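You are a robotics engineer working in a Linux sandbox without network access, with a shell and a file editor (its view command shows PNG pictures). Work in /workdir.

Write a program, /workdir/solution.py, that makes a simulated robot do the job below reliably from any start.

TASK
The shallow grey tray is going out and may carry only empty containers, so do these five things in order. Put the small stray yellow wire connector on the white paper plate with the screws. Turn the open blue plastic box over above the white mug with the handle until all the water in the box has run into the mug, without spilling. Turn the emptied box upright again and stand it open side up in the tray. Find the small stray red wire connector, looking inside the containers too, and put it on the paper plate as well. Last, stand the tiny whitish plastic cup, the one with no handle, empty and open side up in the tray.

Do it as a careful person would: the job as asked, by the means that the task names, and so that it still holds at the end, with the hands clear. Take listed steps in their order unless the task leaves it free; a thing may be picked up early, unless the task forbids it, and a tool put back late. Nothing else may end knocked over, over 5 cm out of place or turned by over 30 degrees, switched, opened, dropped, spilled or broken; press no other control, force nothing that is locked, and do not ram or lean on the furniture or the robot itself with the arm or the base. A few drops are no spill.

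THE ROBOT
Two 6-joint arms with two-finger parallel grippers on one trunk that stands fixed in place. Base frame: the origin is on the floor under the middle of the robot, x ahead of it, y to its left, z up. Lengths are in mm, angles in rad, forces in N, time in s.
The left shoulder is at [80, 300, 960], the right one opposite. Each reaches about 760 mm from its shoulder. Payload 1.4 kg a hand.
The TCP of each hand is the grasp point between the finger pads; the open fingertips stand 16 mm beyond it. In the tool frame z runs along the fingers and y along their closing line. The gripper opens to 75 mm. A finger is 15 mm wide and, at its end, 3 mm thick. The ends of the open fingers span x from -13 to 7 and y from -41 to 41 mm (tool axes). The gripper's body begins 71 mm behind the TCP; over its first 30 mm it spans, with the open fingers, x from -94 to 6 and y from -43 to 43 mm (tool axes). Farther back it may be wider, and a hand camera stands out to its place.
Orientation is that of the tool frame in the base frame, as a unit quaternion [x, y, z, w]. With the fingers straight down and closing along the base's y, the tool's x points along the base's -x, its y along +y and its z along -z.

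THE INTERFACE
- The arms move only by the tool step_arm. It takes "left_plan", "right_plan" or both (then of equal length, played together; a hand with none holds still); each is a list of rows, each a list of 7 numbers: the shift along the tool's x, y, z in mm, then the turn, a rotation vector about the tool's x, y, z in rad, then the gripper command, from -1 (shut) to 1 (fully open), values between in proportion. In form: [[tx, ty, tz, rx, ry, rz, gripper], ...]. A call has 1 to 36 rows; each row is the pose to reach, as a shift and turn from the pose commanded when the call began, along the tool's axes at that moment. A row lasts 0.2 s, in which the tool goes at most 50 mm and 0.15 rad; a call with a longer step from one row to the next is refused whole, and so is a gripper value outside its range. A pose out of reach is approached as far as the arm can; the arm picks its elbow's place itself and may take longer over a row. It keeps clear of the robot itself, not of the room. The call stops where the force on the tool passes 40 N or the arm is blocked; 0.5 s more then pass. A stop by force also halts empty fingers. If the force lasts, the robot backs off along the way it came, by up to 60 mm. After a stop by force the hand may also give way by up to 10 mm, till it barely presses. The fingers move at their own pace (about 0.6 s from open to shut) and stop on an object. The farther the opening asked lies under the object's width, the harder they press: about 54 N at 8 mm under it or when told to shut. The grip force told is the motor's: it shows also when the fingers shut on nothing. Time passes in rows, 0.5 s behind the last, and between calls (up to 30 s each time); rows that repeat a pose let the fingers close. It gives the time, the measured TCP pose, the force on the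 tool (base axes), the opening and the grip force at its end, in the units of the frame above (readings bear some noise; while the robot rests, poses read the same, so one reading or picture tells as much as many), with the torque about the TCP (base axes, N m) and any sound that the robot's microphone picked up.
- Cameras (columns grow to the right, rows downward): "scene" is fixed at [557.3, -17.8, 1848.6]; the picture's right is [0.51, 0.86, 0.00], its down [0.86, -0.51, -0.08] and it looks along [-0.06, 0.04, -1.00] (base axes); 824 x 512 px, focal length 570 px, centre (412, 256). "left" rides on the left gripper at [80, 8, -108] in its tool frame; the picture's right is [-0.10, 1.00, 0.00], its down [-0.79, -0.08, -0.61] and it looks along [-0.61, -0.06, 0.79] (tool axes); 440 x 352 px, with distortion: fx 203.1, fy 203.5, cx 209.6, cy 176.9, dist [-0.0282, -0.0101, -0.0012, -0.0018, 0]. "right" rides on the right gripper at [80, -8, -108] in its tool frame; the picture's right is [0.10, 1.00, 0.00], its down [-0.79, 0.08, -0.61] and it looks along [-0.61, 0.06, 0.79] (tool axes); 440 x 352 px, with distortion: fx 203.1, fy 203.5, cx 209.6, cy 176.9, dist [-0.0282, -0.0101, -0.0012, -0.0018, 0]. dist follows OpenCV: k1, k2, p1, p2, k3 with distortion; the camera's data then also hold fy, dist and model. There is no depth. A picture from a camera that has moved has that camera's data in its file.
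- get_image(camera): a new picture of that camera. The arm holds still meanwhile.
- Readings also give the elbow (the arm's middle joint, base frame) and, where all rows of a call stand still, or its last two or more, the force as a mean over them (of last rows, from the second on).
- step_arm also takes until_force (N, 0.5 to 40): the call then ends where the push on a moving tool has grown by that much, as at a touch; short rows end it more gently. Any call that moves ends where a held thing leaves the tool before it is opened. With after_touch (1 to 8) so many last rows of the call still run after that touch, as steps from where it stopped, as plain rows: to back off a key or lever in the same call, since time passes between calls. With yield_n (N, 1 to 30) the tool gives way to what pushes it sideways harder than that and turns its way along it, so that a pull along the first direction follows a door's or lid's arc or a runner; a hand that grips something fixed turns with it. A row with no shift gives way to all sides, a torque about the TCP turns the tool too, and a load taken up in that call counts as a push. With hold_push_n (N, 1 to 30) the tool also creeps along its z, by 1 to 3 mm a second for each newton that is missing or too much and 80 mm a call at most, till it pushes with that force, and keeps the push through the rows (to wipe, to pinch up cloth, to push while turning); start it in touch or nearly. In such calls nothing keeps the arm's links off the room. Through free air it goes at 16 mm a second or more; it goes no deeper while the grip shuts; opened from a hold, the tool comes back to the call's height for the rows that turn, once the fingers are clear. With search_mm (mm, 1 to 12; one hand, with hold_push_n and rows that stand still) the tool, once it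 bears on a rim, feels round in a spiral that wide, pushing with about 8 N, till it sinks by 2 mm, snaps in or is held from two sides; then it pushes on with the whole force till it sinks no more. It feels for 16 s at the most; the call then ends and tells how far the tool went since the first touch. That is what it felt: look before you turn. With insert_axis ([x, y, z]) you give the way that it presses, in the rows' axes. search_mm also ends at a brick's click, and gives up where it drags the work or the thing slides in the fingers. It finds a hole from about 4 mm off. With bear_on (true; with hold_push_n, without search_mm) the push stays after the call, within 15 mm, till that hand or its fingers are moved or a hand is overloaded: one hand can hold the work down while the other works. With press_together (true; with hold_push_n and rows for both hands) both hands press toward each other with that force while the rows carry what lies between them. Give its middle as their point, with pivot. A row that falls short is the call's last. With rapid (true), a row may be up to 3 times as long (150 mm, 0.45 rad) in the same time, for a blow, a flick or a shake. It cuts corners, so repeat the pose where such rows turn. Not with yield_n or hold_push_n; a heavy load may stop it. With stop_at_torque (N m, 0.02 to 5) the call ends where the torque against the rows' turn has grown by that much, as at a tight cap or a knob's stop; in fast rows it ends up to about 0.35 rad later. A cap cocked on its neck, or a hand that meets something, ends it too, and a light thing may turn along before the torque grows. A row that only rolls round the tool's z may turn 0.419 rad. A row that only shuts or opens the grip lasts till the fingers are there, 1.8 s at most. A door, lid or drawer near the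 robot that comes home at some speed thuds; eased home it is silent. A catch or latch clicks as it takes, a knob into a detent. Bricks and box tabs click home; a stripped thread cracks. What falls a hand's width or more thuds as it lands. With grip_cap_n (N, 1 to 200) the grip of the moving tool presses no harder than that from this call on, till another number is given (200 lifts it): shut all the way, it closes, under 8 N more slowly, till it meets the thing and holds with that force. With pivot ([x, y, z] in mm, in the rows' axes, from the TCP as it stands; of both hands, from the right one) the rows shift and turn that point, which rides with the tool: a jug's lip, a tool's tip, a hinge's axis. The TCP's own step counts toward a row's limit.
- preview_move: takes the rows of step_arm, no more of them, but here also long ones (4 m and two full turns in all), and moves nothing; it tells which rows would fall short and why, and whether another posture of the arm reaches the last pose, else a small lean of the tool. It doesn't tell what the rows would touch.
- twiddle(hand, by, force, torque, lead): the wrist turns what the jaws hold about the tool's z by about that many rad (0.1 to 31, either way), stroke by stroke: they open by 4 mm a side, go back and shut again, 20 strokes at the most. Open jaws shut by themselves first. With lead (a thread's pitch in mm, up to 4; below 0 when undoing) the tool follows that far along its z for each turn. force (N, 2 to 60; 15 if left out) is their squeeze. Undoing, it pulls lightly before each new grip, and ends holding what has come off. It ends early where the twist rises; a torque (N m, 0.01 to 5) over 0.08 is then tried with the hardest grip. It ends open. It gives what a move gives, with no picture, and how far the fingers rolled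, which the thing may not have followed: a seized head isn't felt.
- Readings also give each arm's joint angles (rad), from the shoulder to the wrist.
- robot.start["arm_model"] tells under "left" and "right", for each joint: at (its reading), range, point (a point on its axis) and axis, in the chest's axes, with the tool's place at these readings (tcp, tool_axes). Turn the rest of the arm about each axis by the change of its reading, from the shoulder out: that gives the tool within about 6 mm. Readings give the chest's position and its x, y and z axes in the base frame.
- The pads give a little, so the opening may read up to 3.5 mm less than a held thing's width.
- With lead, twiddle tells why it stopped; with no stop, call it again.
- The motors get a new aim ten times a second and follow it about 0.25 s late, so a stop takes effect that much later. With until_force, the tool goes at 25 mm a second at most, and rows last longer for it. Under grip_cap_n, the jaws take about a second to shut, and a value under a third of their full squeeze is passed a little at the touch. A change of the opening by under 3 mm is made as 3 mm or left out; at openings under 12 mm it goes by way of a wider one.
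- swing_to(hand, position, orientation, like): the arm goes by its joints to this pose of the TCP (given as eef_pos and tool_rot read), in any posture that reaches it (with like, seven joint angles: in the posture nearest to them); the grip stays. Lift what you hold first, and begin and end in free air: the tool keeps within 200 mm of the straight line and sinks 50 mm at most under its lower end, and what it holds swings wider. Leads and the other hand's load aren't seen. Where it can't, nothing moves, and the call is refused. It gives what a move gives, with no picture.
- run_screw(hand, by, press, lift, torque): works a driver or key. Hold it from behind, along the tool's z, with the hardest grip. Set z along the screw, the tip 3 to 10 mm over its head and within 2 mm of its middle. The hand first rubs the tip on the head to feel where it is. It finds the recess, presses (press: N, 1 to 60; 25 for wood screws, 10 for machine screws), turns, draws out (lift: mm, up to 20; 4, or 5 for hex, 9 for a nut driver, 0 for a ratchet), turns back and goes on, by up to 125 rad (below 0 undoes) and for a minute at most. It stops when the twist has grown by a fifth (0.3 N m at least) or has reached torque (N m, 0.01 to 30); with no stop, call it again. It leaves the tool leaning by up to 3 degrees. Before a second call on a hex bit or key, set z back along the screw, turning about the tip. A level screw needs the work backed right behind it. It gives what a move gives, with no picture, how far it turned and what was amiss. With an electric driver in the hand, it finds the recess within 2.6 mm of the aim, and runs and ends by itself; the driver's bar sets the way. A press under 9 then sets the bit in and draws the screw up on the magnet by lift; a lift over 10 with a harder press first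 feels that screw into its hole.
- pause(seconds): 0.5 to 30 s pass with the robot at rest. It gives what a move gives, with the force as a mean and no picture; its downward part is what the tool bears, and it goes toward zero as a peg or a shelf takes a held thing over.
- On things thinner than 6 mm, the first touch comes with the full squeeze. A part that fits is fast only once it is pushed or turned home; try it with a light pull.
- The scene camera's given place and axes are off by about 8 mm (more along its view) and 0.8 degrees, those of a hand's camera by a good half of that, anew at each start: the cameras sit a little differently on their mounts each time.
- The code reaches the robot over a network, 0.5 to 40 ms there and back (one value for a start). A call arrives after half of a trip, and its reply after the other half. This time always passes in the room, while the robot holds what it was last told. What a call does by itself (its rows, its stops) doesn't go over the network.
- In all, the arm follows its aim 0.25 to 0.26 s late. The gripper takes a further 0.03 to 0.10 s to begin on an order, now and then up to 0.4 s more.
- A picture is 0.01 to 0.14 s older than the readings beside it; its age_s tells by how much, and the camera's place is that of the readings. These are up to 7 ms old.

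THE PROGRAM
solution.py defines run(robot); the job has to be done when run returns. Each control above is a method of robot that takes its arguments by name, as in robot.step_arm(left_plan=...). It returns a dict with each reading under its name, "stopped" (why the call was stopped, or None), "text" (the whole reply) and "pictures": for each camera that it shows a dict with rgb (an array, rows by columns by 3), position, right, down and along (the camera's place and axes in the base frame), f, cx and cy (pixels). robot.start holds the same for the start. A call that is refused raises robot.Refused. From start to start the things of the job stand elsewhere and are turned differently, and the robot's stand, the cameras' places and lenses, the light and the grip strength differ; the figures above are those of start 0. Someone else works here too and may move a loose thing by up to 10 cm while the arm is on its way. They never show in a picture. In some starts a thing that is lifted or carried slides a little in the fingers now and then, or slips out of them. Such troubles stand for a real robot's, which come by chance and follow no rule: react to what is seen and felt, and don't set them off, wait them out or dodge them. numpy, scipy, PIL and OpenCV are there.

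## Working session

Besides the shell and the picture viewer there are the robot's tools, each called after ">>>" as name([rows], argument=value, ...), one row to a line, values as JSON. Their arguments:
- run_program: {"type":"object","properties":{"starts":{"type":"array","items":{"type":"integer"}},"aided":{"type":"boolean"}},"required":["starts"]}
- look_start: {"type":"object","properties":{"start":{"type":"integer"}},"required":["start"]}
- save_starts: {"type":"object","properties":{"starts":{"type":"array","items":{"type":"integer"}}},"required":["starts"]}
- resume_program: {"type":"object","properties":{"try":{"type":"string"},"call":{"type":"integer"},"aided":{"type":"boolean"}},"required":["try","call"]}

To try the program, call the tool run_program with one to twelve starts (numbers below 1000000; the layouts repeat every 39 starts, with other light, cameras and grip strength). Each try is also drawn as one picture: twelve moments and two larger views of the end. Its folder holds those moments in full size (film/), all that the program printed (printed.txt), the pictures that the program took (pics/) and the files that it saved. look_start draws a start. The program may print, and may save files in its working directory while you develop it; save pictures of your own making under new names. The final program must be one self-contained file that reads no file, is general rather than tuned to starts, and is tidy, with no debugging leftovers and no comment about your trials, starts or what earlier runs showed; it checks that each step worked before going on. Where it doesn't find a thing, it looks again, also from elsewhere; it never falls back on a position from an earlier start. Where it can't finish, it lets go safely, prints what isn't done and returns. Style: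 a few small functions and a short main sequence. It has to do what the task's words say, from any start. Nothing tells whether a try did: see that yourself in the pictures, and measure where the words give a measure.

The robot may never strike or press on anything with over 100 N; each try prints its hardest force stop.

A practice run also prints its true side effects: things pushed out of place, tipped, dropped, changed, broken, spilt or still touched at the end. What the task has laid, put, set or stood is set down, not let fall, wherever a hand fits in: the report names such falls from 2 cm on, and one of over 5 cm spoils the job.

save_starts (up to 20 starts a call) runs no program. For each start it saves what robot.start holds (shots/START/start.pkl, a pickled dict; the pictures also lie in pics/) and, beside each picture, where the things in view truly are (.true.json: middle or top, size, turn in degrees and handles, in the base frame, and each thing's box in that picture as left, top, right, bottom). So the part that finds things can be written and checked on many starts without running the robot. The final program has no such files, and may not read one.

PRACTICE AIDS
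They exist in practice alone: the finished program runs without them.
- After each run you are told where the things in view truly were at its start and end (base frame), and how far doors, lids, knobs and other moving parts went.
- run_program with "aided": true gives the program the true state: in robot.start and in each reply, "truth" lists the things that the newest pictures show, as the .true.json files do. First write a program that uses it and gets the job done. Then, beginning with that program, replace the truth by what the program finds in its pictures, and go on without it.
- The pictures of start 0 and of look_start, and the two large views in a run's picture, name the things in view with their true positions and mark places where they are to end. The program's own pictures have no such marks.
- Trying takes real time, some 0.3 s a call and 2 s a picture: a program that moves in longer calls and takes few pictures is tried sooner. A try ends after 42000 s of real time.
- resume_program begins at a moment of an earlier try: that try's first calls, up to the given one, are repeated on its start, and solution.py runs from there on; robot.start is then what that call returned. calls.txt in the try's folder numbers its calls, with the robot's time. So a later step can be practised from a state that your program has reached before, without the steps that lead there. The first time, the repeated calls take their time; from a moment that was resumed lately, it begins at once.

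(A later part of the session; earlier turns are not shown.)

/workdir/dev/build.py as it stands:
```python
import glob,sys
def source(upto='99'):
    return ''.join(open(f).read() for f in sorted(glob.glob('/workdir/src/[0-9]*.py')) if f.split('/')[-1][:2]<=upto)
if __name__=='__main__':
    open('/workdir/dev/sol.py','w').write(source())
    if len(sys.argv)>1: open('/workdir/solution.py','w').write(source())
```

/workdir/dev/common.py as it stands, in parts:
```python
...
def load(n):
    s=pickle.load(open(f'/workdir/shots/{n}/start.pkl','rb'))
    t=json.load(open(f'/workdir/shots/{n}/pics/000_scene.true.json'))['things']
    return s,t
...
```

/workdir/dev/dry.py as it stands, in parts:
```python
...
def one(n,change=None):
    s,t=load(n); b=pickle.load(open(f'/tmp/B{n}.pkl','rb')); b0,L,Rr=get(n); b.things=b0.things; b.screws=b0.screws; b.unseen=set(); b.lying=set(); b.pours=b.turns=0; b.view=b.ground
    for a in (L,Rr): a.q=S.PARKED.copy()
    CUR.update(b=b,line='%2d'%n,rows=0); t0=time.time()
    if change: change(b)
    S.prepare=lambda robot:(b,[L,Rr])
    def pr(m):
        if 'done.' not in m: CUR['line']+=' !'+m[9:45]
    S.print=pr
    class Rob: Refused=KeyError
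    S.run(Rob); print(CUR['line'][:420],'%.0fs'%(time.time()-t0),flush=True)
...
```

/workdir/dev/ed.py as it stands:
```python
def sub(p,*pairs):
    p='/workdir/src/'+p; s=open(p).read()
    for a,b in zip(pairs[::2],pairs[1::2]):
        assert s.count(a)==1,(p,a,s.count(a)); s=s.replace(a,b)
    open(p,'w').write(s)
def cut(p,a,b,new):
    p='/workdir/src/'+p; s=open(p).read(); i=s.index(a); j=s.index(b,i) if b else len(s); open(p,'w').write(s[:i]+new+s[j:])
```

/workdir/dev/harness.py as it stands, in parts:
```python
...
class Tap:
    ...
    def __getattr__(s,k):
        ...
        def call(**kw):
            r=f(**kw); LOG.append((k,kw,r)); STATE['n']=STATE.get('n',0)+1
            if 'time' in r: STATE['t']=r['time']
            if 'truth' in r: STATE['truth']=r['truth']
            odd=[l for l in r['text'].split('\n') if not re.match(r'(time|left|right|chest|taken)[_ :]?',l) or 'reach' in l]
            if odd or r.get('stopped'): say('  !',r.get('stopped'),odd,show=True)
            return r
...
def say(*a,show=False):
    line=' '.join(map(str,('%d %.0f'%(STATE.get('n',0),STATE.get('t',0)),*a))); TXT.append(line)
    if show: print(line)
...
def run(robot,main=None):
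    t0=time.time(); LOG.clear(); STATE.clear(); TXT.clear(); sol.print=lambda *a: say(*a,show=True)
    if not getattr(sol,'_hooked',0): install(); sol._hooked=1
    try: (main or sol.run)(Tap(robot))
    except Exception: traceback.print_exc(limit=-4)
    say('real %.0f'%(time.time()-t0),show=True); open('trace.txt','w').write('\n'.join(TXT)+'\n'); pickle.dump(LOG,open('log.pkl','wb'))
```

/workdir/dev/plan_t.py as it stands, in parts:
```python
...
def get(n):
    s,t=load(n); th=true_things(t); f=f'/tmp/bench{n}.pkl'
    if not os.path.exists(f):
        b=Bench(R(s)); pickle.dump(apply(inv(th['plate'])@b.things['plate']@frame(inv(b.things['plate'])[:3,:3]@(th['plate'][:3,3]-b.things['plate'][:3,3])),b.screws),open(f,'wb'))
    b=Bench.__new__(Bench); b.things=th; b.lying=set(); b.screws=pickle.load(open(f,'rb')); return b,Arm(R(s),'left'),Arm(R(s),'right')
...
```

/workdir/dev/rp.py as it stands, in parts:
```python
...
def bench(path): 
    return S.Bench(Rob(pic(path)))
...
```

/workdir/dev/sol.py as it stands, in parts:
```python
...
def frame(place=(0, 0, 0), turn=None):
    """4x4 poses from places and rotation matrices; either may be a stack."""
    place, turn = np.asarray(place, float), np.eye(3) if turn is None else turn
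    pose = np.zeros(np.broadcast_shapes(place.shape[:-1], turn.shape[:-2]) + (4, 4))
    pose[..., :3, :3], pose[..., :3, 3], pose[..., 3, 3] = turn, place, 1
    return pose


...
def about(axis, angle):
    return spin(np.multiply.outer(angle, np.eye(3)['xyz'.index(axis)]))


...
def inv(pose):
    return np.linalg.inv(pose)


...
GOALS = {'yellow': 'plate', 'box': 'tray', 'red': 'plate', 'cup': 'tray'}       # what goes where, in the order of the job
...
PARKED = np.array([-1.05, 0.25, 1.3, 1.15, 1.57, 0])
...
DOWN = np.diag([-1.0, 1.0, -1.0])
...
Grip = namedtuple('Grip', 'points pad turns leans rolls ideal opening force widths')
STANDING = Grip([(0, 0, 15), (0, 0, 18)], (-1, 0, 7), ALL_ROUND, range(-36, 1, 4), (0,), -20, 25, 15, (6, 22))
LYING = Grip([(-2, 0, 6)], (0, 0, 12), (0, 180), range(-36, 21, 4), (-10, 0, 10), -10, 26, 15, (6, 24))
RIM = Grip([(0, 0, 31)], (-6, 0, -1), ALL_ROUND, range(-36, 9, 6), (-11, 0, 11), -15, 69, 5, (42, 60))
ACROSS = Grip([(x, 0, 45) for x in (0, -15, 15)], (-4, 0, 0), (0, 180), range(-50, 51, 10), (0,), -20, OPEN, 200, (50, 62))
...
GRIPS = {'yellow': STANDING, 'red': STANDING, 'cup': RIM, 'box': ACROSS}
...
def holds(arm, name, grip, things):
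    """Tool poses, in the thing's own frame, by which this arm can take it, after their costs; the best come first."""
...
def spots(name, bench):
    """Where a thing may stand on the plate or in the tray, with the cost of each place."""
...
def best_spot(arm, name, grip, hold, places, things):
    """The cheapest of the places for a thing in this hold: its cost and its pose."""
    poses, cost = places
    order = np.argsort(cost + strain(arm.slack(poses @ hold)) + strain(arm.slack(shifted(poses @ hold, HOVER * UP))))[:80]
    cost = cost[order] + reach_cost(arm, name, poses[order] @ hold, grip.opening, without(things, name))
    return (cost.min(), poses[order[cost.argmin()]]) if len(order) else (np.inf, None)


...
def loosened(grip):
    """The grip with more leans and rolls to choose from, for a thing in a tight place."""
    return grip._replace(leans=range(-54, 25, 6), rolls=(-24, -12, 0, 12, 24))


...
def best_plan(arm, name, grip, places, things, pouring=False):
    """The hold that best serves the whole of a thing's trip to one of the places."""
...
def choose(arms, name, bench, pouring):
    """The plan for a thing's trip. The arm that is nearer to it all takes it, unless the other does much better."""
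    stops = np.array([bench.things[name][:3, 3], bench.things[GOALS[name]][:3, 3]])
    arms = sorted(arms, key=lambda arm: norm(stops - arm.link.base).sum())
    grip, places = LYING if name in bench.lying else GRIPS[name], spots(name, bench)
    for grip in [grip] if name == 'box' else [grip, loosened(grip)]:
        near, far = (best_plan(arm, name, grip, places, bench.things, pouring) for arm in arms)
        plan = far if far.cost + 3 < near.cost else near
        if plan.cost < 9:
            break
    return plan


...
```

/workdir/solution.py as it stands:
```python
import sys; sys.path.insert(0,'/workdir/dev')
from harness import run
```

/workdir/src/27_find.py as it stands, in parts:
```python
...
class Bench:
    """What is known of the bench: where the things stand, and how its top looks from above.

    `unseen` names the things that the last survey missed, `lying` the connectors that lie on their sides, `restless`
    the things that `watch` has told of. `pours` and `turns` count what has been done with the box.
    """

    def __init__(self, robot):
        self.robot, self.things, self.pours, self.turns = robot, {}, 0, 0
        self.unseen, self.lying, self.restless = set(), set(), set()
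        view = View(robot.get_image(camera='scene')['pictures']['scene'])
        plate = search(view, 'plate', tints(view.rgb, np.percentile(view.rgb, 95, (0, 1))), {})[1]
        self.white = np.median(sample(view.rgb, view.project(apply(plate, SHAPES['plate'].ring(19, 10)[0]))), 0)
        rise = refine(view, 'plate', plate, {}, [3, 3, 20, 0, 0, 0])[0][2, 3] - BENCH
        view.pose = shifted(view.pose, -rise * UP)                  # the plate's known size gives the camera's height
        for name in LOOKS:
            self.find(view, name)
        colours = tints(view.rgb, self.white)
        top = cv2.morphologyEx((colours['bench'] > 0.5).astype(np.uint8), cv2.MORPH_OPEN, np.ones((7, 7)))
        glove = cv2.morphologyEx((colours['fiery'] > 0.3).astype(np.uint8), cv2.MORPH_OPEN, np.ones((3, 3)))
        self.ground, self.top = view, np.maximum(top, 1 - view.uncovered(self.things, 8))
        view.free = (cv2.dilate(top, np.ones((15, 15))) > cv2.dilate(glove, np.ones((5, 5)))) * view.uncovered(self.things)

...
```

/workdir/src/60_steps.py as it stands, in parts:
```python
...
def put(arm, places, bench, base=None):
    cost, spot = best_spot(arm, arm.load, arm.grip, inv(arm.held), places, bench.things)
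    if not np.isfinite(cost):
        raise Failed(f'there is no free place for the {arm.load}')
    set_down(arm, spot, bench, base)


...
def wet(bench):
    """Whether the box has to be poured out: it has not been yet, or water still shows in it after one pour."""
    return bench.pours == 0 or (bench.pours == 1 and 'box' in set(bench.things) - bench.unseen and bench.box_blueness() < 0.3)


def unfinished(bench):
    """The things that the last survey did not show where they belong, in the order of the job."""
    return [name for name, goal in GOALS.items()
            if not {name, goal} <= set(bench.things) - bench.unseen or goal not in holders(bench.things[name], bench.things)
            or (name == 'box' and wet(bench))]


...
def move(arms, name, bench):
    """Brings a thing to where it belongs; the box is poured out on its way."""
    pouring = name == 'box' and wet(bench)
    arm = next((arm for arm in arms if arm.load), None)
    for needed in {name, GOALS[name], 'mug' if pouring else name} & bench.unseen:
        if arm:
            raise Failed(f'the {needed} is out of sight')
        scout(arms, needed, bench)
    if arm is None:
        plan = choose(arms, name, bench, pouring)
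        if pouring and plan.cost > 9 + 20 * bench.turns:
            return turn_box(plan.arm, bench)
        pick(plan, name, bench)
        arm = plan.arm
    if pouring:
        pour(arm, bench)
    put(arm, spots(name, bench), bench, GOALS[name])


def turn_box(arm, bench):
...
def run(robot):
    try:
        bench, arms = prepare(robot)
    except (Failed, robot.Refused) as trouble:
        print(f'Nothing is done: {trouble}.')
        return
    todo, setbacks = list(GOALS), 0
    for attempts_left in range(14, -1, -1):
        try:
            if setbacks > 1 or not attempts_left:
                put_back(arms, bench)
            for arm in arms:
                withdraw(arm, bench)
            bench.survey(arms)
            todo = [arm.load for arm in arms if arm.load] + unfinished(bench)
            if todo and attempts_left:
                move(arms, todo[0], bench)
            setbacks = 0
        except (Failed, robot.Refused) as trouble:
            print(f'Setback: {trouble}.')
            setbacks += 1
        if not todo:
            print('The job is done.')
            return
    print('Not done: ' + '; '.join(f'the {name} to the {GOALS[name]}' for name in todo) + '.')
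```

View /workdir/out/a.png

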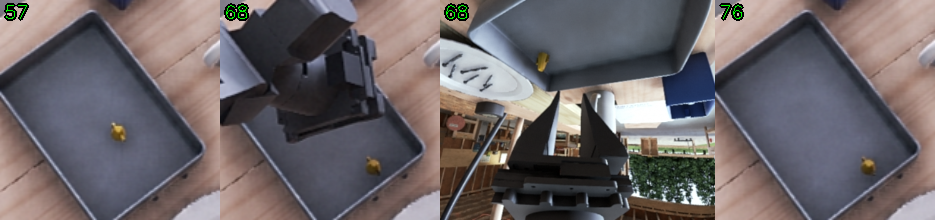

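```bash
cd /workdir/dev; cat plan_t.py | head -30; cat dry2.py; python3 - <<'EOF'
from ed import sub,cut
sub('50_plan.py',"LYING = Grip([(-2, 0, 6)], (0, 0, 12), (0, 180), range(-36, 21, 4), (-10, 0, 10), -10, 26, 15, (6, 24))\n",
"""LYING = Grip([(-2, 0, z) for z in (6, 7.5, 9)], (0, 0, 12), (0, -15, 15, 180, 165, 195), range(-45, 46, 5), (-8, 0, 8),
             -10, 26, 15, (6, 24))
LENGTHWISE = LYING._replace(points=[(0, 0, z) for z in (6, 7.5, 9)], turns=(90, 80, 100, 270, 260, 280), opening=38, widths=(6, 30))
LAID = frame((0, 0, 14), DOWN @ about('y', -0.55)) @ frame((0, 0, -12))      # the hold in which those two grips let go
""",
"""    poses, cost = places
    order""","""    poses, cost = places
    if grip in (LYING, LENGTHWISE):
        poses = poses @ LAID @ inv(hold)
    order""")
cut('60_steps.py',"    grip, places = LYING if","        near, far",'''    usual, places = GRIPS[name], spots(name, bench)
    for grip in [LYING, LENGTHWISE] if name in bench.lying else [usual] if name == 'box' else [usual, loosened(usual)]:
''')
EOF
python3 build.py; cat > t.py <<'EOF'
from plan_t import *
import sol as S
ST=pickle.load(open('/tmp/states.pkl','rb'))
for run,(name,things,screws) in ST.items():
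    b,L,Rr=get(int(run)%39); b.things=dict(things); b.screws=screws
    if name not in things: continue
    out=[]
    for g in (S.STANDING,S.loosened(S.STANDING),S.STANDING._replace(leans=range(-60,61,8),rolls=range(-45,46,9)),S.LYING,S.LENGTHWISE):
        t=time.time(); out.append(' '.join('%.1f/%d'%(S.best_plan(a,name,g,S.spots(name,b),b.things).cost,len(S.holds(a,name,g,b.things))) for a in(L,Rr))+' %.0fs'%(time.time()-t))
    print(run,name,' | '.join(out))
EOF
python3 t.py
```

```text
from truth import *; from common import *
import pickle,time,sol,os,sys
np.set_printoptions(precision=1,suppress=True,linewidth=200)
class R:
    def __init__(s,st): s.start=st
    def get_image(s,camera): return s.start
def desc(h):
    return 'turn %4.0f lean %3.0f roll %3.0f'%(np.degrees(np.arctan2(-h[0,1],h[1,1])),np.degrees(np.arcsin(h[2,0])),np.degrees(np.arcsin(h[2,1])))
def get(n):
    s,t=load(n); th=true_things(t); f=f'/tmp/bench{n}.pkl'
    if not os.path.exists(f):
        b=Bench(R(s)); pickle.dump(apply(inv(th['plate'])@b.things['plate']@frame(inv(b.things['plate'])[:3,:3]@(th['plate'][:3,3]-b.things['plate'][:3,3])),b.screws),open(f,'wb'))
    b=Bench.__new__(Bench); b.things=th; b.lying=set(); b.screws=pickle.load(open(f,'rb')); return b,Arm(R(s),'left'),Arm(R(s),'right')
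if __name__=='__main__':
  for n in map(int,sys.argv[1:]) if len(sys.argv)>1 else range(39):
    b,L,Rr=get(n); t0=time.time(); line=f'{n:2d}'
    for name,arm in(('yellow',Rr),('box',L),('red',Rr),('cup',Rr)):
        c,g,h=best_hold(arm,name,b,name=='box')
        if h is None: line+=f' | {name} NONE({len(holds(arm,name,b))})'; b.things.pop(name); continue
        c2,p=best_spot(arm,name,g,h,spots(name,b),b.things); line+=f' | {name[0]}{"W" if g is END_WALL else ""} {c:.1f}({c2:.1f}) {desc(h)[15:18]}'
        if name=='box': c3,po=best_pour(arm,h,b.things); line+=f' pour {c3:.1f} {np.degrees(po).round().astype(int).tolist()}'
        b.things[name]=p
    print(line,'%.0fs'%(time.time()-t0))
from dry import *
def mover(seed,which):
    rg=np.random.default_rng(seed)
    def change(b):
        th=b.things; group={'cup':['cup','red'],'mug':['mug','handle'],'plate':['plate']}.get(which,[which])
        for _ in range(200):
            d=rg.uniform(30,100); a=rg.uniform(0,7); sh=np.array([d*np.cos(a),d*np.sin(a),0])
            new={g:shifted(th[g],sh) for g in group}; ok=True
            for g in group:
                P=apply(new[g],SHAPES[g].skin(40,3))
                for o in without(th,*group):
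                    if SHAPES[o].distance(apply(inv(th[o]),P),hollow=False).min()<15: ok=False
                P[:,2]=BENCH
                if sample(b.top.astype(np.float32),b.ground.project(P)).mean()<0.97 or P[:,0].min()<270: ok=False
            if ok: th.update(new); CUR['line']+=' %s(%.0f,%.0f)'%(which,*new[which][:2,3]); return
    return change
if __name__=='__main__':
    for k in range(int(sys.argv[1]),int(sys.argv[2])):
        one(k%39,mover(k,['yellow','box','cup','mug','tray','plate','can'][k%7]))
2000 red inf/188 2.1/154 2s | 4.3/563 1.7/544 6s | 4.9/568 1.8/560 10s | inf/36 4.0/53 1s | inf/161 3.5/118 3s
2003 yellow inf/1 3.2/5 0s | 17.0/4 2.9/46 1s | inf/1 3.3/49 2s | inf/0 inf/0 0s | inf/0 inf/0 0s
2012 red inf/0 inf/0 0s | inf/0 inf/0 2s | inf/0 inf/0 6s | inf/0 inf/0 1s | inf/0 inf/0 1s
2018 yellow 9.6/15 2.3/18 0s | 5.2/50 2.4/39 1s | 6.9/54 2.4/38 3s | inf/7 5.4/6 0s | inf/0 inf/0 0s
2021 red 11.4/3 0.6/94 1s | 3.7/61 0.6/479 2s | 3.5/70 0.6/488 3s | inf/2 1.8/41 0s | inf/0 2.2/93 0s
```

```bash
cd /workdir/dev; python3 - <<'EOF'
from ed import sub,cut
sub('27_find.py',"""`pours` and `turns` count what has been done with the box.
""","""`pours` and `turns` count what has been done with the box. `due` counts down
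    the attempts to set each thing down by hand, which are made even if it has fallen into its place.
""","""        self.unseen, self.lying, self.restless = set(), set(), set()
""","""        self.unseen, self.lying, self.restless, self.due = set(), set(), set(), dict.fromkeys(GOALS, 5)
""")
sub('60_steps.py',"            or (name == 'box' and wet(bench))]","            or bench.due[name] > 0 or (name == 'box' and wet(bench))]",
"""    arm = next((arm for arm in arms if arm.load), None)
""","""    arm = next((arm for arm in arms if arm.load), None)
    bench.due[name] -= 1
""","""    put(arm, spots(name, bench), bench, GOALS[name])
""","""    put(arm, spots(name, bench), bench, GOALS[name])
    bench.due[name] = 0
""","range(14, -1, -1)","range(20, -1, -1)")
s=open('dry.py').read().replace("b.pours=b.turns=0;","b.pours=b.turns=0; b.due=dict.fromkeys(S.GOALS,5);").replace("for a in (L,Rr): a.q=S.PARKED.copy()","for a in (L,Rr): a.q=S.PARKED.copy()")
open('dry.py','w').write(s)
EOF
python3 build.py; (timeout 560 python3 dry2.py 0 45 > /tmp/dryA.txt 2>&1 &  timeout 560 python3 dry2.py 45 90 > /tmp/dryB.txt 2>&1; wait); wc -l /tmp/dry[AB].txt; grep -h '!' /tmp/dryA.txt /tmp/dryB.txt | cut -c1-230; grep -h room /tmp/dry[AB].txt | grep -v '!' | cut -c1-200
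```

```text
   45 /tmp/dryA.txt
   45 /tmp/dryB.txt
   90 total
25 box(427,158) | y R 0.4 l-24 s0.63 | b L 3.8 l30 s0.34 P 1.6 s0.11 e53 j5 59 t115 !there is no clear way for the left h | r R 1.3 l-32 s0.27 | c R 1.2 l0 s0.43 9s
 0 yellow(521,82) | y R 4.9 l-32 s0.11 <room 28/6 ends 159 6> | b L 2.6 l-50 s0.90 P 1.3 s0.13 e55 j5 67 t115 | r R 2.2 l-32 s0.65 | c R 0.7 l6 s0.21 4s
 6 can(376,-71) | y R 1.8 l-36 s0.28 | b L 1.9 l-50 s0.56 P 0.9 s0.19 e62 j5 68 t115 | r R 4.1 l-36 s0.48 | c R 1.2 l-36 s0.43 <room 34/8 ends 8 37> 5s
 7 yellow(475,128) | y L 9.6 l-42 s0.62 <room 39/6 ends 167 6> | b L 4.2 l-40 s0.75 P 3.2 s0.18 e61 j5 64 t105 | r R 1.7 l-24 s0.58 | c R 0.5 l0 s0.33 5s
35 yellow(507,94) | y R 6.2 l-36 s0.21 <room 33/0 ends 160 0> | b L 4.9 l-40 s0.56 P 3.6 s0.18 e61 j5 67 t105 | r R 2.3 l-28 s0.59 | c R 0.6 l6 s0.21 5s
```

```bash
cd /workdir/dev; cat >> hooks.py <<'EOF'
    if 'short' in mode:
        oldm=S.move
        def move(arms,name,bench):
            if name!='yellow': raise StopIteration
            return oldm(arms,name,bench)
        S.move=move
    if 'quiet' in mode:
        seen=set()
        def quiet(m): say(m,show=m not in seen); seen.add(m)
        S.quiet=quiet
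EOF
python3 - <<'EOF'
s=open('harness.py').read()
s=s.replace("    except Exception: traceback","    except StopIteration: pass\n    except Exception: traceback").replace("    try: (main","    if hasattr(sol,'quiet'): sol.print=sol.quiet\n    try: (main").replace("or r.get('stopped'): say('  !',r.get('stopped'),odd,show=True)","or r.get('stopped'): say('  !',r.get('stopped'),odd,show=odd!=['heard: thud'])")
open('harness.py','w').write(s)
EOF
echo "drop yellow short quiet" > MODE; python3 build.py
```

```text
(no output)
```

>>> run_program(starts=[2101,2104,2107,2110,2113,2116,2119,2122,2125,2128])

```text
start 2101: the program ran to its end; ended at 349 s after 141 calls; force stops 0; side effects: wirenut yellow was dropped, not set down; wire connector was let fall 9 cm into its place; picture: runs/022_start2101/film.png
truly, at the start (base frame, mm): wire connector middle [389.0, 7.0, 764.0], turned 135.0 degrees; paper plate middle [574.0, -157.0, 757.0], turned 135.0 degrees; single outlet box middle [470.0, 165.0, 782.0], turned 160.0 degrees; mug middle [564.0, 58.0, 795.0], turned -45.0 degrees; fixings tray middle [389.0, 7.0, 767.0], turned 135.0 degrees; wire connector middle [264.0, -196.0, 764.0], turned 135.0 degrees; small cup middle [264.0, -196.0, 763.0], turned 135.0 degrees; drink can middle [357.0, -199.0, 808.0], turned 150.0 degrees; wooden stake middle [464.0, -396.0, 755.0], turned 141.0 degrees; cleated plank top middle [416.0, -254.0, 719.0], turned 135.0 degrees; wooden stake middle [370.0, -478.0, 755.0], turned 138.0 degrees; wood screw middle [523.0, -180.0, 756.0], turned 135.0 degrees; wood screw middle [568.0, -199.0, 756.0], turned 150.0 degrees; wood screw middle [544.0, -152.0, 756.0], turned 125.0 degrees; wood screw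 middle [588.0, -171.0, 756.0], turned 140.0 degrees; layout sheet middle [624.0, 360.0, 748.0], its own corners [[796.0, 400.0, 748.0], [628.0, 536.0, 745.0], [453.0, 320.0, 747.0], [620.0, 184.0, 744.0]], 100% lying open
truly, at the end (base frame, mm): wire connector middle [483.0, -56.0, 760.0], turned 78.0 degrees; paper plate middle [574.0, -157.0, 757.0], turned 135.0 degrees; single outlet box middle [470.0, 165.0, 782.0], turned 160.0 degrees; mug middle [564.0, 58.0, 795.0], turned -45.0 degrees; fixings tray middle [389.0, 7.0, 767.0], turned 135.0 degrees; wire connector middle [264.0, -196.0, 764.0], turned 135.0 degrees; small cup middle [264.0, -196.0, 763.0], turned 135.0 degrees; wooden stake middle [370.0, -478.0, 755.0], turned 138.0 degrees; cleated plank top middle [416.0, -254.0, 719.0], turned 135.0 degrees; wooden stake middle [464.0, -396.0, 755.0], turned 141.0 degrees
26 46 DROP yellow (481 -62 845)
28 50 Setback: the yellow slipped out of the fingers.
34 65 Setback: the yellow is not where it was.
141 349 Not done: the yellow to the plate; the box to the tray; the red to the plate; the cup to the tray.
141 349 real 776

start 2104: the program ran to its end; ended at 108 s after 54 calls; force stops 0; side effects: none; picture: runs/022_start2104/film.png
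truly, at the start (base frame, mm): wire connector middle [424.0, 42.0, 764.0], turned 135.0 degrees; paper plate middle [610.0, -122.0, 757.0], turned 135.0 degrees; single outlet box middle [533.0, 188.0, 782.0], turned -40.0 degrees; mug middle [600.0, 93.0, 795.0], turned -45.0 degrees; fixings tray middle [424.0, 42.0, 767.0], turned 135.0 degrees; wire connector middle [299.0, -161.0, 764.0], turned 135.0 degrees; small cup middle [299.0, -161.0, 763.0], turned 135.0 degrees; drink can middle [393.0, -164.0, 808.0], turned 150.0 degrees; wooden stake middle [499.0, -360.0, 755.0], turned 141.0 degrees; cleated plank top middle [451.0, -218.0, 719.0], turned 135.0 degrees; wooden stake middle [405.0, -443.0, 755.0], turned 138.0 degrees; wood screw middle [559.0, -144.0, 756.0], turned 135.0 degrees; wood screw middle [603.0, -163.0, 756.0], turned 150.0 degrees; wood screw middle [579.0, -117.0, 756.0], turned 125.0 degrees; work glove middle [155.0, -199.0, 754.0]; wood screw middle [624.0, -136.0, 756.0], turned 140.0 degrees
truly, at the end (base frame, mm): wire connector middle [578.0, -73.0, 759.0], turned 28.0 degrees; paper plate middle [610.0, -122.0, 757.0], turned 135.0 degrees; single outlet box middle [533.0, 188.0, 782.0], turned -40.0 degrees; mug middle [600.0, 93.0, 795.0], turned -45.0 degrees; fixings tray middle [424.0, 42.0, 767.0], turned 135.0 degrees; wire connector middle [299.0, -161.0, 764.0], turned 135.0 degrees; small cup middle [299.0, -161.0, 763.0], turned 135.0 degrees; wooden stake middle [405.0, -443.0, 755.0], turned 138.0 degrees
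22 39 DROP yellow (482 -10 850)
24 42 Setback: the yellow slipped out of the fingers.
30 58 Setback: the yellow has moved.
54 108 real 276

start 2107: the program ran to its end; ended at 204 s after 83 calls; force stops 0; side effects: none; picture: runs/022_start2107/film.png
truly, at the start (base frame, mm): wire connector middle [460.0, 7.0, 764.0], turned 135.0 degrees; paper plate middle [645.0, -157.0, 757.0], turned 135.0 degrees; single outlet box middle [564.0, 185.0, 782.0], turned 157.0 degrees; mug middle [608.0, 85.0, 795.0], turned -133.0 degrees; fixings tray middle [460.0, 7.0, 767.0], turned 135.0 degrees; wire connector middle [334.0, -196.0, 764.0], turned 135.0 degrees; small cup middle [334.0, -196.0, 763.0], turned 135.0 degrees; drink can middle [428.0, -199.0, 808.0], turned 150.0 degrees; cleated plank top middle [487.0, -254.0, 719.0], turned 135.0 degrees; wooden stake middle [535.0, -396.0, 755.0], turned 141.0 degrees; wooden stake middle [440.0, -478.0, 755.0], turned 138.0 degrees; work glove middle [191.0, -235.0, 754.0]; wood screw middle [594.0, -180.0, 756.0], turned 135.0 degrees; wood screw middle [614.0, -152.0, 756.0], turned 125.0 degrees; wood screw middle [639.0, -199.0, 756.0], turned 150.0 degrees; wood screw middle [659.0, -171.0, 756.0], turned 140.0 degrees
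truly, at the end (base frame, mm): wire connector middle [598.0, -106.0, 758.0], turned 81.0 degrees; paper plate middle [645.0, -157.0, 757.0], turned 135.0 degrees; single outlet box middle [564.0, 185.0, 782.0], turned 157.0 degrees; mug middle [608.0, 85.0, 795.0], turned -133.0 degrees; fixings tray middle [460.0, 7.0, 767.0], turned 135.0 degrees; wire connector middle [334.0, -196.0, 764.0], turned 135.0 degrees; small cup middle [334.0, -196.0, 763.0], turned 135.0 degrees; wooden stake middle [440.0, -478.0, 755.0], turned 138.0 degrees; work glove middle [23.0, -464.0, 754.0]; cleated plank top middle [487.0, -254.0, 719.0], turned 135.0 degrees
24 39 DROP yellow (476 6 874)
26 43 Setback: the yellow slipped out of the fingers.
32 64 Setback: the yellow has moved.
52 131 Setback: the yellow is not where it was.
83 204 real 478

start 2110: the program ran to its end; ended at 108 s after 54 calls; force stops 0; side effects: wirenut yellow was dropped, not set down; wire connector was let fall 8 cm into its place; picture: runs/022_start2110/film.png
truly, at the start (base frame, mm): wire connector middle [389.0, 7.0, 764.0], turned 135.0 degrees; paper plate middle [574.0, -157.0, 757.0], turned 135.0 degrees; single outlet box middle [404.0, 197.0, 782.0], turned -84.0 degrees; mug middle [534.0, 111.0, 795.0], turned 13.0 degrees; fixings tray middle [389.0, 7.0, 767.0], turned 135.0 degrees; wire connector middle [264.0, -196.0, 764.0], turned 135.0 degrees; small cup middle [264.0, -196.0, 763.0], turned 135.0 degrees; drink can middle [357.0, -199.0, 808.0], turned 150.0 degrees; wooden stake middle [464.0, -396.0, 755.0], turned 141.0 degrees; cleated plank top middle [416.0, -254.0, 719.0], turned 135.0 degrees; wooden stake middle [370.0, -478.0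, 755.0], turned 138.0 degrees; wood screw middle [523.0, -180.0, 756.0], turned 135.0 degrees; wood screw middle [568.0, -199.0, 756.0], turned 150.0 degrees; wood screw middle [544.0, -152.0, 756.0], turned 125.0 degrees; wood screw middle [588.0, -171.0, 756.0], turned 140.0 degrees; layout sheet middle [624.0, 360.0, 748.0], its own corners [[796.0, 400.0, 748.0], [628.0, 536.0, 745.0], [453.0, 320.0, 747.0], [620.0, 184.0, 744.0]], 100% lying open
truly, at the end (base frame, mm): wire connector middle [586.0, -110.0, 759.0], turned 139.0 degrees; paper plate middle [575.0, -156.0, 757.0], turned 135.0 degrees; single outlet box middle [404.0, 197.0, 782.0], turned -84.0 degrees; mug middle [534.0, 111.0, 795.0], turned 13.0 degrees; fixings tray middle [389.0, 7.0, 767.0], turned 135.0 degrees; wire connector middle [264.0, -196.0, 764.0], turned 135.0 degrees; small cup middle [264.0, -196.0, 763.0], turned 135.0 degrees; wooden stake middle [370.0, -478.0, 755.0], turned 138.0 degrees; cleated plank top middle [416.0, -254.0, 719.0], turned 135.0 degrees; wooden stake middle [464.0, -396.0, 755.0], turned 141.0 degrees
24 41 DROP yellow (531 -78 821)
26 45 Setback: the yellow slipped out of the fingers.
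32 60 Setback: the yellow has moved.
54 108 real 272

start 2113: the program ran to its end; ended at 111 s after 58 calls; force stops 0; side effects: none; picture: runs/022_start2113/film.png
truly, at the start (base frame, mm): wire connector middle [424.0, 42.0, 764.0], turned 135.0 degrees; paper plate middle [610.0, -122.0, 757.0], turned 135.0 degrees; single outlet box middle [470.0, 201.0, 782.0], turned -45.0 degrees; mug middle [580.0, 115.0, 795.0], turned 32.0 degrees; fixings tray middle [424.0, 42.0, 767.0], turned 135.0 degrees; wire connector middle [299.0, -161.0, 764.0], turned 135.0 degrees; small cup middle [299.0, -161.0, 763.0], turned 135.0 degrees; drink can middle [393.0, -164.0, 808.0], turned 150.0 degrees; wooden stake middle [499.0, -360.0, 755.0], turned 141.0 degrees; cleated plank top middle [451.0, -218.0, 719.0], turned 135.0 degrees; wooden stake middle [405.0, -443.0, 755.0], turned 138.0 degrees; wood screw middle [559.0, -144.0, 756.0], turned 135.0 degrees; wood screw middle [603.0, -163.0, 756.0], turned 150.0 degrees; wood screw middle [579.0, -117.0, 756.0], turned 125.0 degrees; work glove middle [155.0, -199.0, 754.0]; wood screw middle [624.0, -136.0, 756.0], turned 140.0 degrees
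truly, at the end (base frame, mm): wire connector middle [578.0, -82.0, 765.0], turned 168.0 degrees; paper plate middle [610.0, -122.0, 757.0], turned 135.0 degrees; single outlet box middle [470.0, 201.0, 782.0], turned -45.0 degrees; mug middle [580.0, 115.0, 795.0], turned 32.0 degrees; fixings tray middle [424.0, 42.0, 767.0], turned 135.0 degrees; wire connector middle [299.0, -161.0, 764.0], turned 135.0 degrees; small cup middle [299.0, -161.0, 763.0], turned 135.0 degrees; wooden stake middle [405.0, -443.0, 755.0], turned 138.0 degrees
24 41 DROP yellow (493 -23 881)
26 45 Setback: the yellow slipped out of the fingers.
32 61 Setback: the yellow is not where it was.
58 111 real 272

start 2116: the program ran to its end; ended at 111 s after 48 calls; force stops 0; side effects: wirenut yellow was dropped, not set down; wire connector was let fall 13 cm into its place; picture: runs/022_start2116/film.png
truly, at the start (base frame, mm): wire connector middle [424.0, 42.0, 764.0], turned 135.0 degrees; paper plate middle [610.0, -122.0, 757.0], turned 135.0 degrees; single outlet box middle [462.0, 208.0, 782.0], turned 60.0 degrees; mug middle [578.0, 133.0, 795.0], turned -62.0 degrees; fixings tray middle [424.0, 42.0, 767.0], turned 135.0 degrees; wire connector middle [299.0, -161.0, 764.0], turned 135.0 degrees; small cup middle [299.0, -161.0, 763.0], turned 135.0 degrees; drink can middle [393.0, -164.0, 808.0], turned 150.0 degrees; wooden stake middle [499.0, -360.0, 755.0], turned 141.0 degrees; cleated plank top middle [451.0, -218.0, 719.0], turned 135.0 degrees; wooden stake middle [405.0, -443.0, 755.0], turned 138.0 degrees; wood screw middle [559.0, -144.0, 756.0], turned 135.0 degrees; wood screw middle [603.0, -163.0, 756.0], turned 150.0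 degrees; wood screw middle [579.0, -117.0, 756.0], turned 125.0 degrees; work glove middle [155.0, -199.0, 754.0]; wood screw middle [624.0, -136.0, 756.0], turned 140.0 degrees
truly, at the end (base frame, mm): wire connector middle [637.0, -123.0, 762.0], turned -11.0 degrees; paper plate middle [610.0, -122.0, 757.0], turned 135.0 degrees; single outlet box middle [462.0, 208.0, 782.0], turned 60.0 degrees; mug middle [578.0, 133.0, 795.0], turned -62.0 degrees; fixings tray middle [424.0, 42.0, 767.0], turned 135.0 degrees; wire connector middle [299.0, -161.0, 764.0], turned 135.0 degrees; small cup middle [299.0, -161.0, 763.0], turned 135.0 degrees; wooden stake middle [405.0, -443.0, 755.0], turned 138.0 degrees; cleated plank top middle [451.0, -218.0, 719.0], turned 135.0 degrees
23 43 DROP yellow (509 -19 882)
25 46 Setback: the yellow slipped out of the fingers.
31 61 Setback: the yellow has moved.
48 111 real 267

start 2119: the program ran to its end; ended at 94 s after 47 calls; force stops 0; side effects: none; picture: runs/022_start2119/film.png
truly, at the start (base frame, mm): wire connector middle [389.0, 7.0, 764.0], turned 135.0 degrees; paper plate middle [574.0, -157.0, 757.0], turned 135.0 degrees; single outlet box middle [539.0, 241.0, 783.0], turned 165.0 degrees; mug middle [608.0, 63.0, 795.0], turned -47.0 degrees; fixings tray middle [389.0, 7.0, 767.0], turned 135.0 degrees; wire connector middle [264.0, -196.0, 764.0], turned 135.0 degrees; small cup middle [264.0, -196.0, 763.0], turned 135.0 degrees; drink can middle [357.0, -199.0, 808.0], turned 150.0 degrees; wooden stake middle [464.0, -396.0, 755.0], turned 141.0 degrees; cleated plank top middle [416.0, -254.0, 719.0], turned 135.0 degrees; wooden stake middle [370.0,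 -478.0, 755.0], turned 138.0 degrees; wood screw middle [523.0, -180.0, 756.0], turned 135.0 degrees; wood screw middle [568.0, -199.0, 756.0], turned 150.0 degrees; wood screw middle [544.0, -152.0, 756.0], turned 125.0 degrees; wood screw middle [588.0, -171.0, 756.0], turned 140.0 degrees; layout sheet middle [624.0, 360.0, 748.0], its own corners [[796.0, 400.0, 748.0], [628.0, 536.0, 745.0], [453.0, 320.0, 747.0], [620.0, 184.0, 744.0]], 100% lying open
truly, at the end (base frame, mm): wire connector middle [572.0, -113.0, 765.0], turned -166.0 degrees; paper plate middle [574.0, -157.0, 757.0], turned 135.0 degrees; single outlet box middle [539.0, 241.0, 783.0], turned 165.0 degrees; mug middle [608.0, 63.0, 795.0], turned -47.0 degrees; fixings tray middle [389.0, 7.0, 767.0], turned 135.0 degrees; wire connector middle [264.0, -196.0, 764.0], turned 135.0 degrees; small cup middle [264.0, -196.0, 763.0], turned 135.0 degrees; wooden stake middle [370.0, -478.0, 755.0], turned 138.0 degrees; cleated plank top middle [416.0, -254.0, 719.0], turned 135.0 degrees; wooden stake middle [464.0, -396.0, 755.0], turned 141.0 degrees
22 41 DROP yellow (390 -8 821)
24 44 Setback: the yellow slipped out of the fingers.
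47 94 real 239

start 2122: the program ran to its end; ended at 100 s after 51 calls; force stops 0; side effects: none; picture: runs/022_start2122/film.png
truly, at the start (base frame, mm): wire connector middle [389.0, 7.0, 764.0], turned 135.0 degrees; paper plate middle [574.0, -157.0, 757.0], turned 135.0 degrees; single outlet box middle [507.0, 240.0, 783.0], turned 161.0 degrees; mug middle [558.0, 110.0, 795.0], turned -147.0 degrees; fixings tray middle [389.0, 7.0, 767.0], turned 135.0 degrees; wire connector middle [264.0, -196.0, 764.0], turned 135.0 degrees; small cup middle [264.0, -196.0, 763.0], turned 135.0 degrees; drink can middle [357.0, -199.0, 808.0], turned 150.0 degrees; wooden stake middle [464.0, -396.0, 755.0], turned 141.0 degrees; cleated plank top middle [416.0, -254.0, 719.0], turned 135.0 degrees; wooden stake middle [370.0, -478.0, 755.0], turned 138.0 degrees; wood screw middle [523.0, -180.0, 756.0], turned 135.0 degrees; wood screw middle [568.0, -199.0, 756.0], turned 150.0 degrees; wood screw middle [544.0, -152.0, 756.0], turned 125.0 degrees; wood screw middle [588.0, -171.0, 756.0], turned 140.0 degrees; layout sheet middle [624.0, 360.0, 748.0], its own corners [[796.0, 400.0, 748.0], [628.0, 536.0, 745.0], [453.0, 320.0, 748.0], [620.0, 184.0, 744.0]], 100% lying open
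truly, at the end (base frame, mm): wire connector middle [580.0, -114.0, 765.0], turned 44.0 degrees; paper plate middle [574.0, -157.0, 757.0], turned 135.0 degrees; single outlet box middle [507.0, 240.0, 783.0], turned 161.0 degrees; mug middle [558.0, 110.0, 795.0], turned -147.0 degrees; fixings tray middle [389.0, 7.0, 767.0], turned 135.0 degrees; wire connector middle [264.0, -196.0, 764.0], turned 135.0 degrees; small cup middle [264.0, -196.0, 763.0], turned 135.0 degrees; wooden stake middle [370.0, -478.0, 755.0], turned 138.0 degrees; cleated plank top middle [416.0, -254.0, 719.0], turned 135.0 degrees; wooden stake middle [464.0, -396.0, 755.0], turned 141.0 degrees
26 44 DROP yellow (424 -5 844)
28 47 Setback: the yellow slipped out of the fingers.
51 100 real 248

start 2125: the program ran to its end; ended at 109 s after 60 calls; force stops 0; side effects: none; picture: runs/022_start2125/film.png
truly, at the start (base frame, mm): wire connector middle [424.0, -28.0, 764.0], turned 135.0 degrees; paper plate middle [610.0, -192.0, 757.0], turned 135.0 degrees; single outlet box middle [515.0, 206.0, 782.0], turned -41.0 degrees; mug middle [584.0, 71.0, 795.0], turned -83.0 degrees; fixings tray middle [424.0, -28.0, 767.0], turned 135.0 degrees; wire connector middle [299.0, -232.0, 764.0], turned 135.0 degrees; small cup middle [299.0, -232.0, 763.0], turned 135.0 degrees; drink can middle [393.0, -235.0, 808.0], turned 150.0 degrees; cleated plank top middle [451.0, -289.0, 719.0], turned 135.0 degrees; work glove middle [155.0, -270.0, 754.0]; wooden stake middle [499.0, -431.0, 755.0], turned 141.0 degrees; wooden stake middle [405.0, -514.0, 755.0], turned 138.0 degrees; wood screw middle [559.0, -215.0, 756.0], turned 135.0 degrees; layout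 sheet middle [660.0, 325.0, 748.0], its own corners [[831.0, 365.0, 748.0], [664.0, 501.0, 745.0], [488.0, 284.0, 748.0], [656.0, 148.0, 744.0]], 100% lying open; wood screw middle [579.0, -187.0, 756.0], turned 125.0 degrees; wood screw middle [603.0, -234.0, 756.0], turned 150.0 degrees
truly, at the end (base frame, mm): wire connector middle [607.0, -148.0, 759.0], turned 81.0 degrees; paper plate middle [609.0, -193.0, 757.0], turned 135.0 degrees; single outlet box middle [515.0, 206.0, 782.0], turned -41.0 degrees; mug middle [584.0, 71.0, 795.0], turned -83.0 degrees; fixings tray middle [424.0, -28.0, 767.0], turned 135.0 degrees; wire connector middle [299.0, -232.0, 764.0], turned 135.0 degrees; small cup middle [299.0, -232.0, 763.0], turned 135.0 degrees; wooden stake middle [405.0, -514.0, 755.0], turned 138.0 degrees; cleated plank top middle [451.0, -289.0, 719.0], turned 135.0 degrees; wooden stake middle [499.0, -431.0, 755.0], turned 141.0 degrees
24 42 DROP yellow (549 -117 850)
26 46 Setback: the yellow slipped out of the fingers.
32 61 Setback: the yellow has moved.
60 109 real 274

start 2128: the program ran to its end; ended at 114 s after 56 calls; force stops 0; side effects: none; picture: runs/022_start2128/film.png
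truly, at the start (base frame, mm): wire connector middle [424.0, 42.0, 764.0], turned 135.0 degrees; paper plate middle [610.0, -122.0, 757.0], turned 135.0 degrees; single outlet box middle [468.0, 218.0, 782.0], turned 82.0 degrees; mug middle [576.0, 130.0, 795.0], turned 73.0 degrees; fixings tray middle [424.0, 42.0, 767.0], turned 135.0 degrees; wire connector middle [299.0, -161.0, 764.0], turned 135.0 degrees; small cup middle [299.0, -161.0, 763.0], turned 135.0 degrees; drink can middle [393.0, -164.0, 808.0], turned 150.0 degrees; wooden stake middle [499.0, -360.0, 755.0], turned 141.0 degrees; cleated plank top middle [451.0, -218.0, 719.0], turned 135.0 degrees; wooden stake middle [405.0, -443.0, 755.0], turned 138.0 degrees; wood screw middle [559.0, -144.0, 756.0], turned 135.0 degrees; wood screw middle [603.0, -163.0, 756.0], turned 150.0 degrees; wood screw middle [579.0, -117.0, 756.0], turned 125.0 degrees; work glove middle [155.0, -199.0, 754.0]; wood screw middle [624.0, -136.0, 756.0], turned 140.0 degrees
truly, at the end (base frame, mm): wire connector middle [598.0, -186.0, 759.0], turned -54.0 degrees; paper plate middle [610.0, -122.0, 757.0], turned 135.0 degrees; single outlet box middle [468.0, 218.0, 782.0], turned 82.0 degrees; mug middle [576.0, 130.0, 795.0], turned 73.0 degrees; fixings tray middle [424.0, 42.0, 767.0], turned 135.0 degrees; wire connector middle [299.0, -161.0, 764.0], turned 135.0 degrees; small cup middle [299.0, -161.0, 763.0], turned 135.0 degrees; wooden stake middle [405.0, -443.0, 755.0], turned 138.0 degrees
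22 40 DROP yellow (456 9 878)
24 44 Setback: the yellow slipped out of the fingers.
30 62 Setback: the yellow has moved.
56 114 real 288
```

```bash
cd /workdir; ls; ls src dev runs | head -120; cat dev/MODE; wc -l src/*.py
```

```text
dev
out
pics
runs
shots
solution.py
src
src_v1
src_v2
src_v3
start0
dev:
MODE
__pycache__
ana.py
build.py
cc.py
ce.py
cf.py
cf2.py
cf3.py
common.py
crop.py
cv.py
dry.py
dry2.py
ed.py
errm.py
exp.py
fing.py
fl.py
gfit.py
gt.py
gt2.py
gv.py
harness.py
he.py
he2.py
hooks.py
kin.py
lag.py
lv.py
mkb.py
mkset.py
pe.py
plan_t.py
pv.py
rp.py
scene_poses.pkl
show.py
sol.py
sr.py
study.py
study2.py
t.py
trk.py
truth.py
wr.py
wv.py

runs:
003_start0
004_start0
005_start0
006_start0
007_start0
007_start3
008_start0
009_start1
009_start11
009_start4
010_start41
010_start44
010_start45
010_start46
010_start47
010_start48
010_start49
010_start51
010_start52
010_start53
010_start66
010_start76
011_start102
011_start108
011_start111
011_start112
011_start113
011_start83
011_start84
011_start92
011_start93
011_start95
011_start97
011_start99
012_start195
012_start196
012_start390033
012_start390038
012_start39022
012_start39023
012_start3918
012_start3920
012_start393
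012_start394
012_start791
012_start796
021_start2000
021_start2003
021_start2006
021_start2009
021_start2012
021_start2015
021_start2018
021_start2021
022_start2101
022_start2104
022_start2107
022_start2110
022_start2113
022_start2116
022_start2119
022_start2122
022_start2125
022_start2128

src:
10_base.py
20_vision.py
25_track.py
27_find.py
drop yellow short quiet
  171 src/10_base.py
  179 src/20_vision.py
   58 src/25_track.py
  241 src/27_find.py
   56 src/30_hand.py
   66 src/35_kin.py
   42 src/38_drift.py
  219 src/40_arm.py
  157 src/50_plan.py
  200 src/60_steps.py
 1389 total
```

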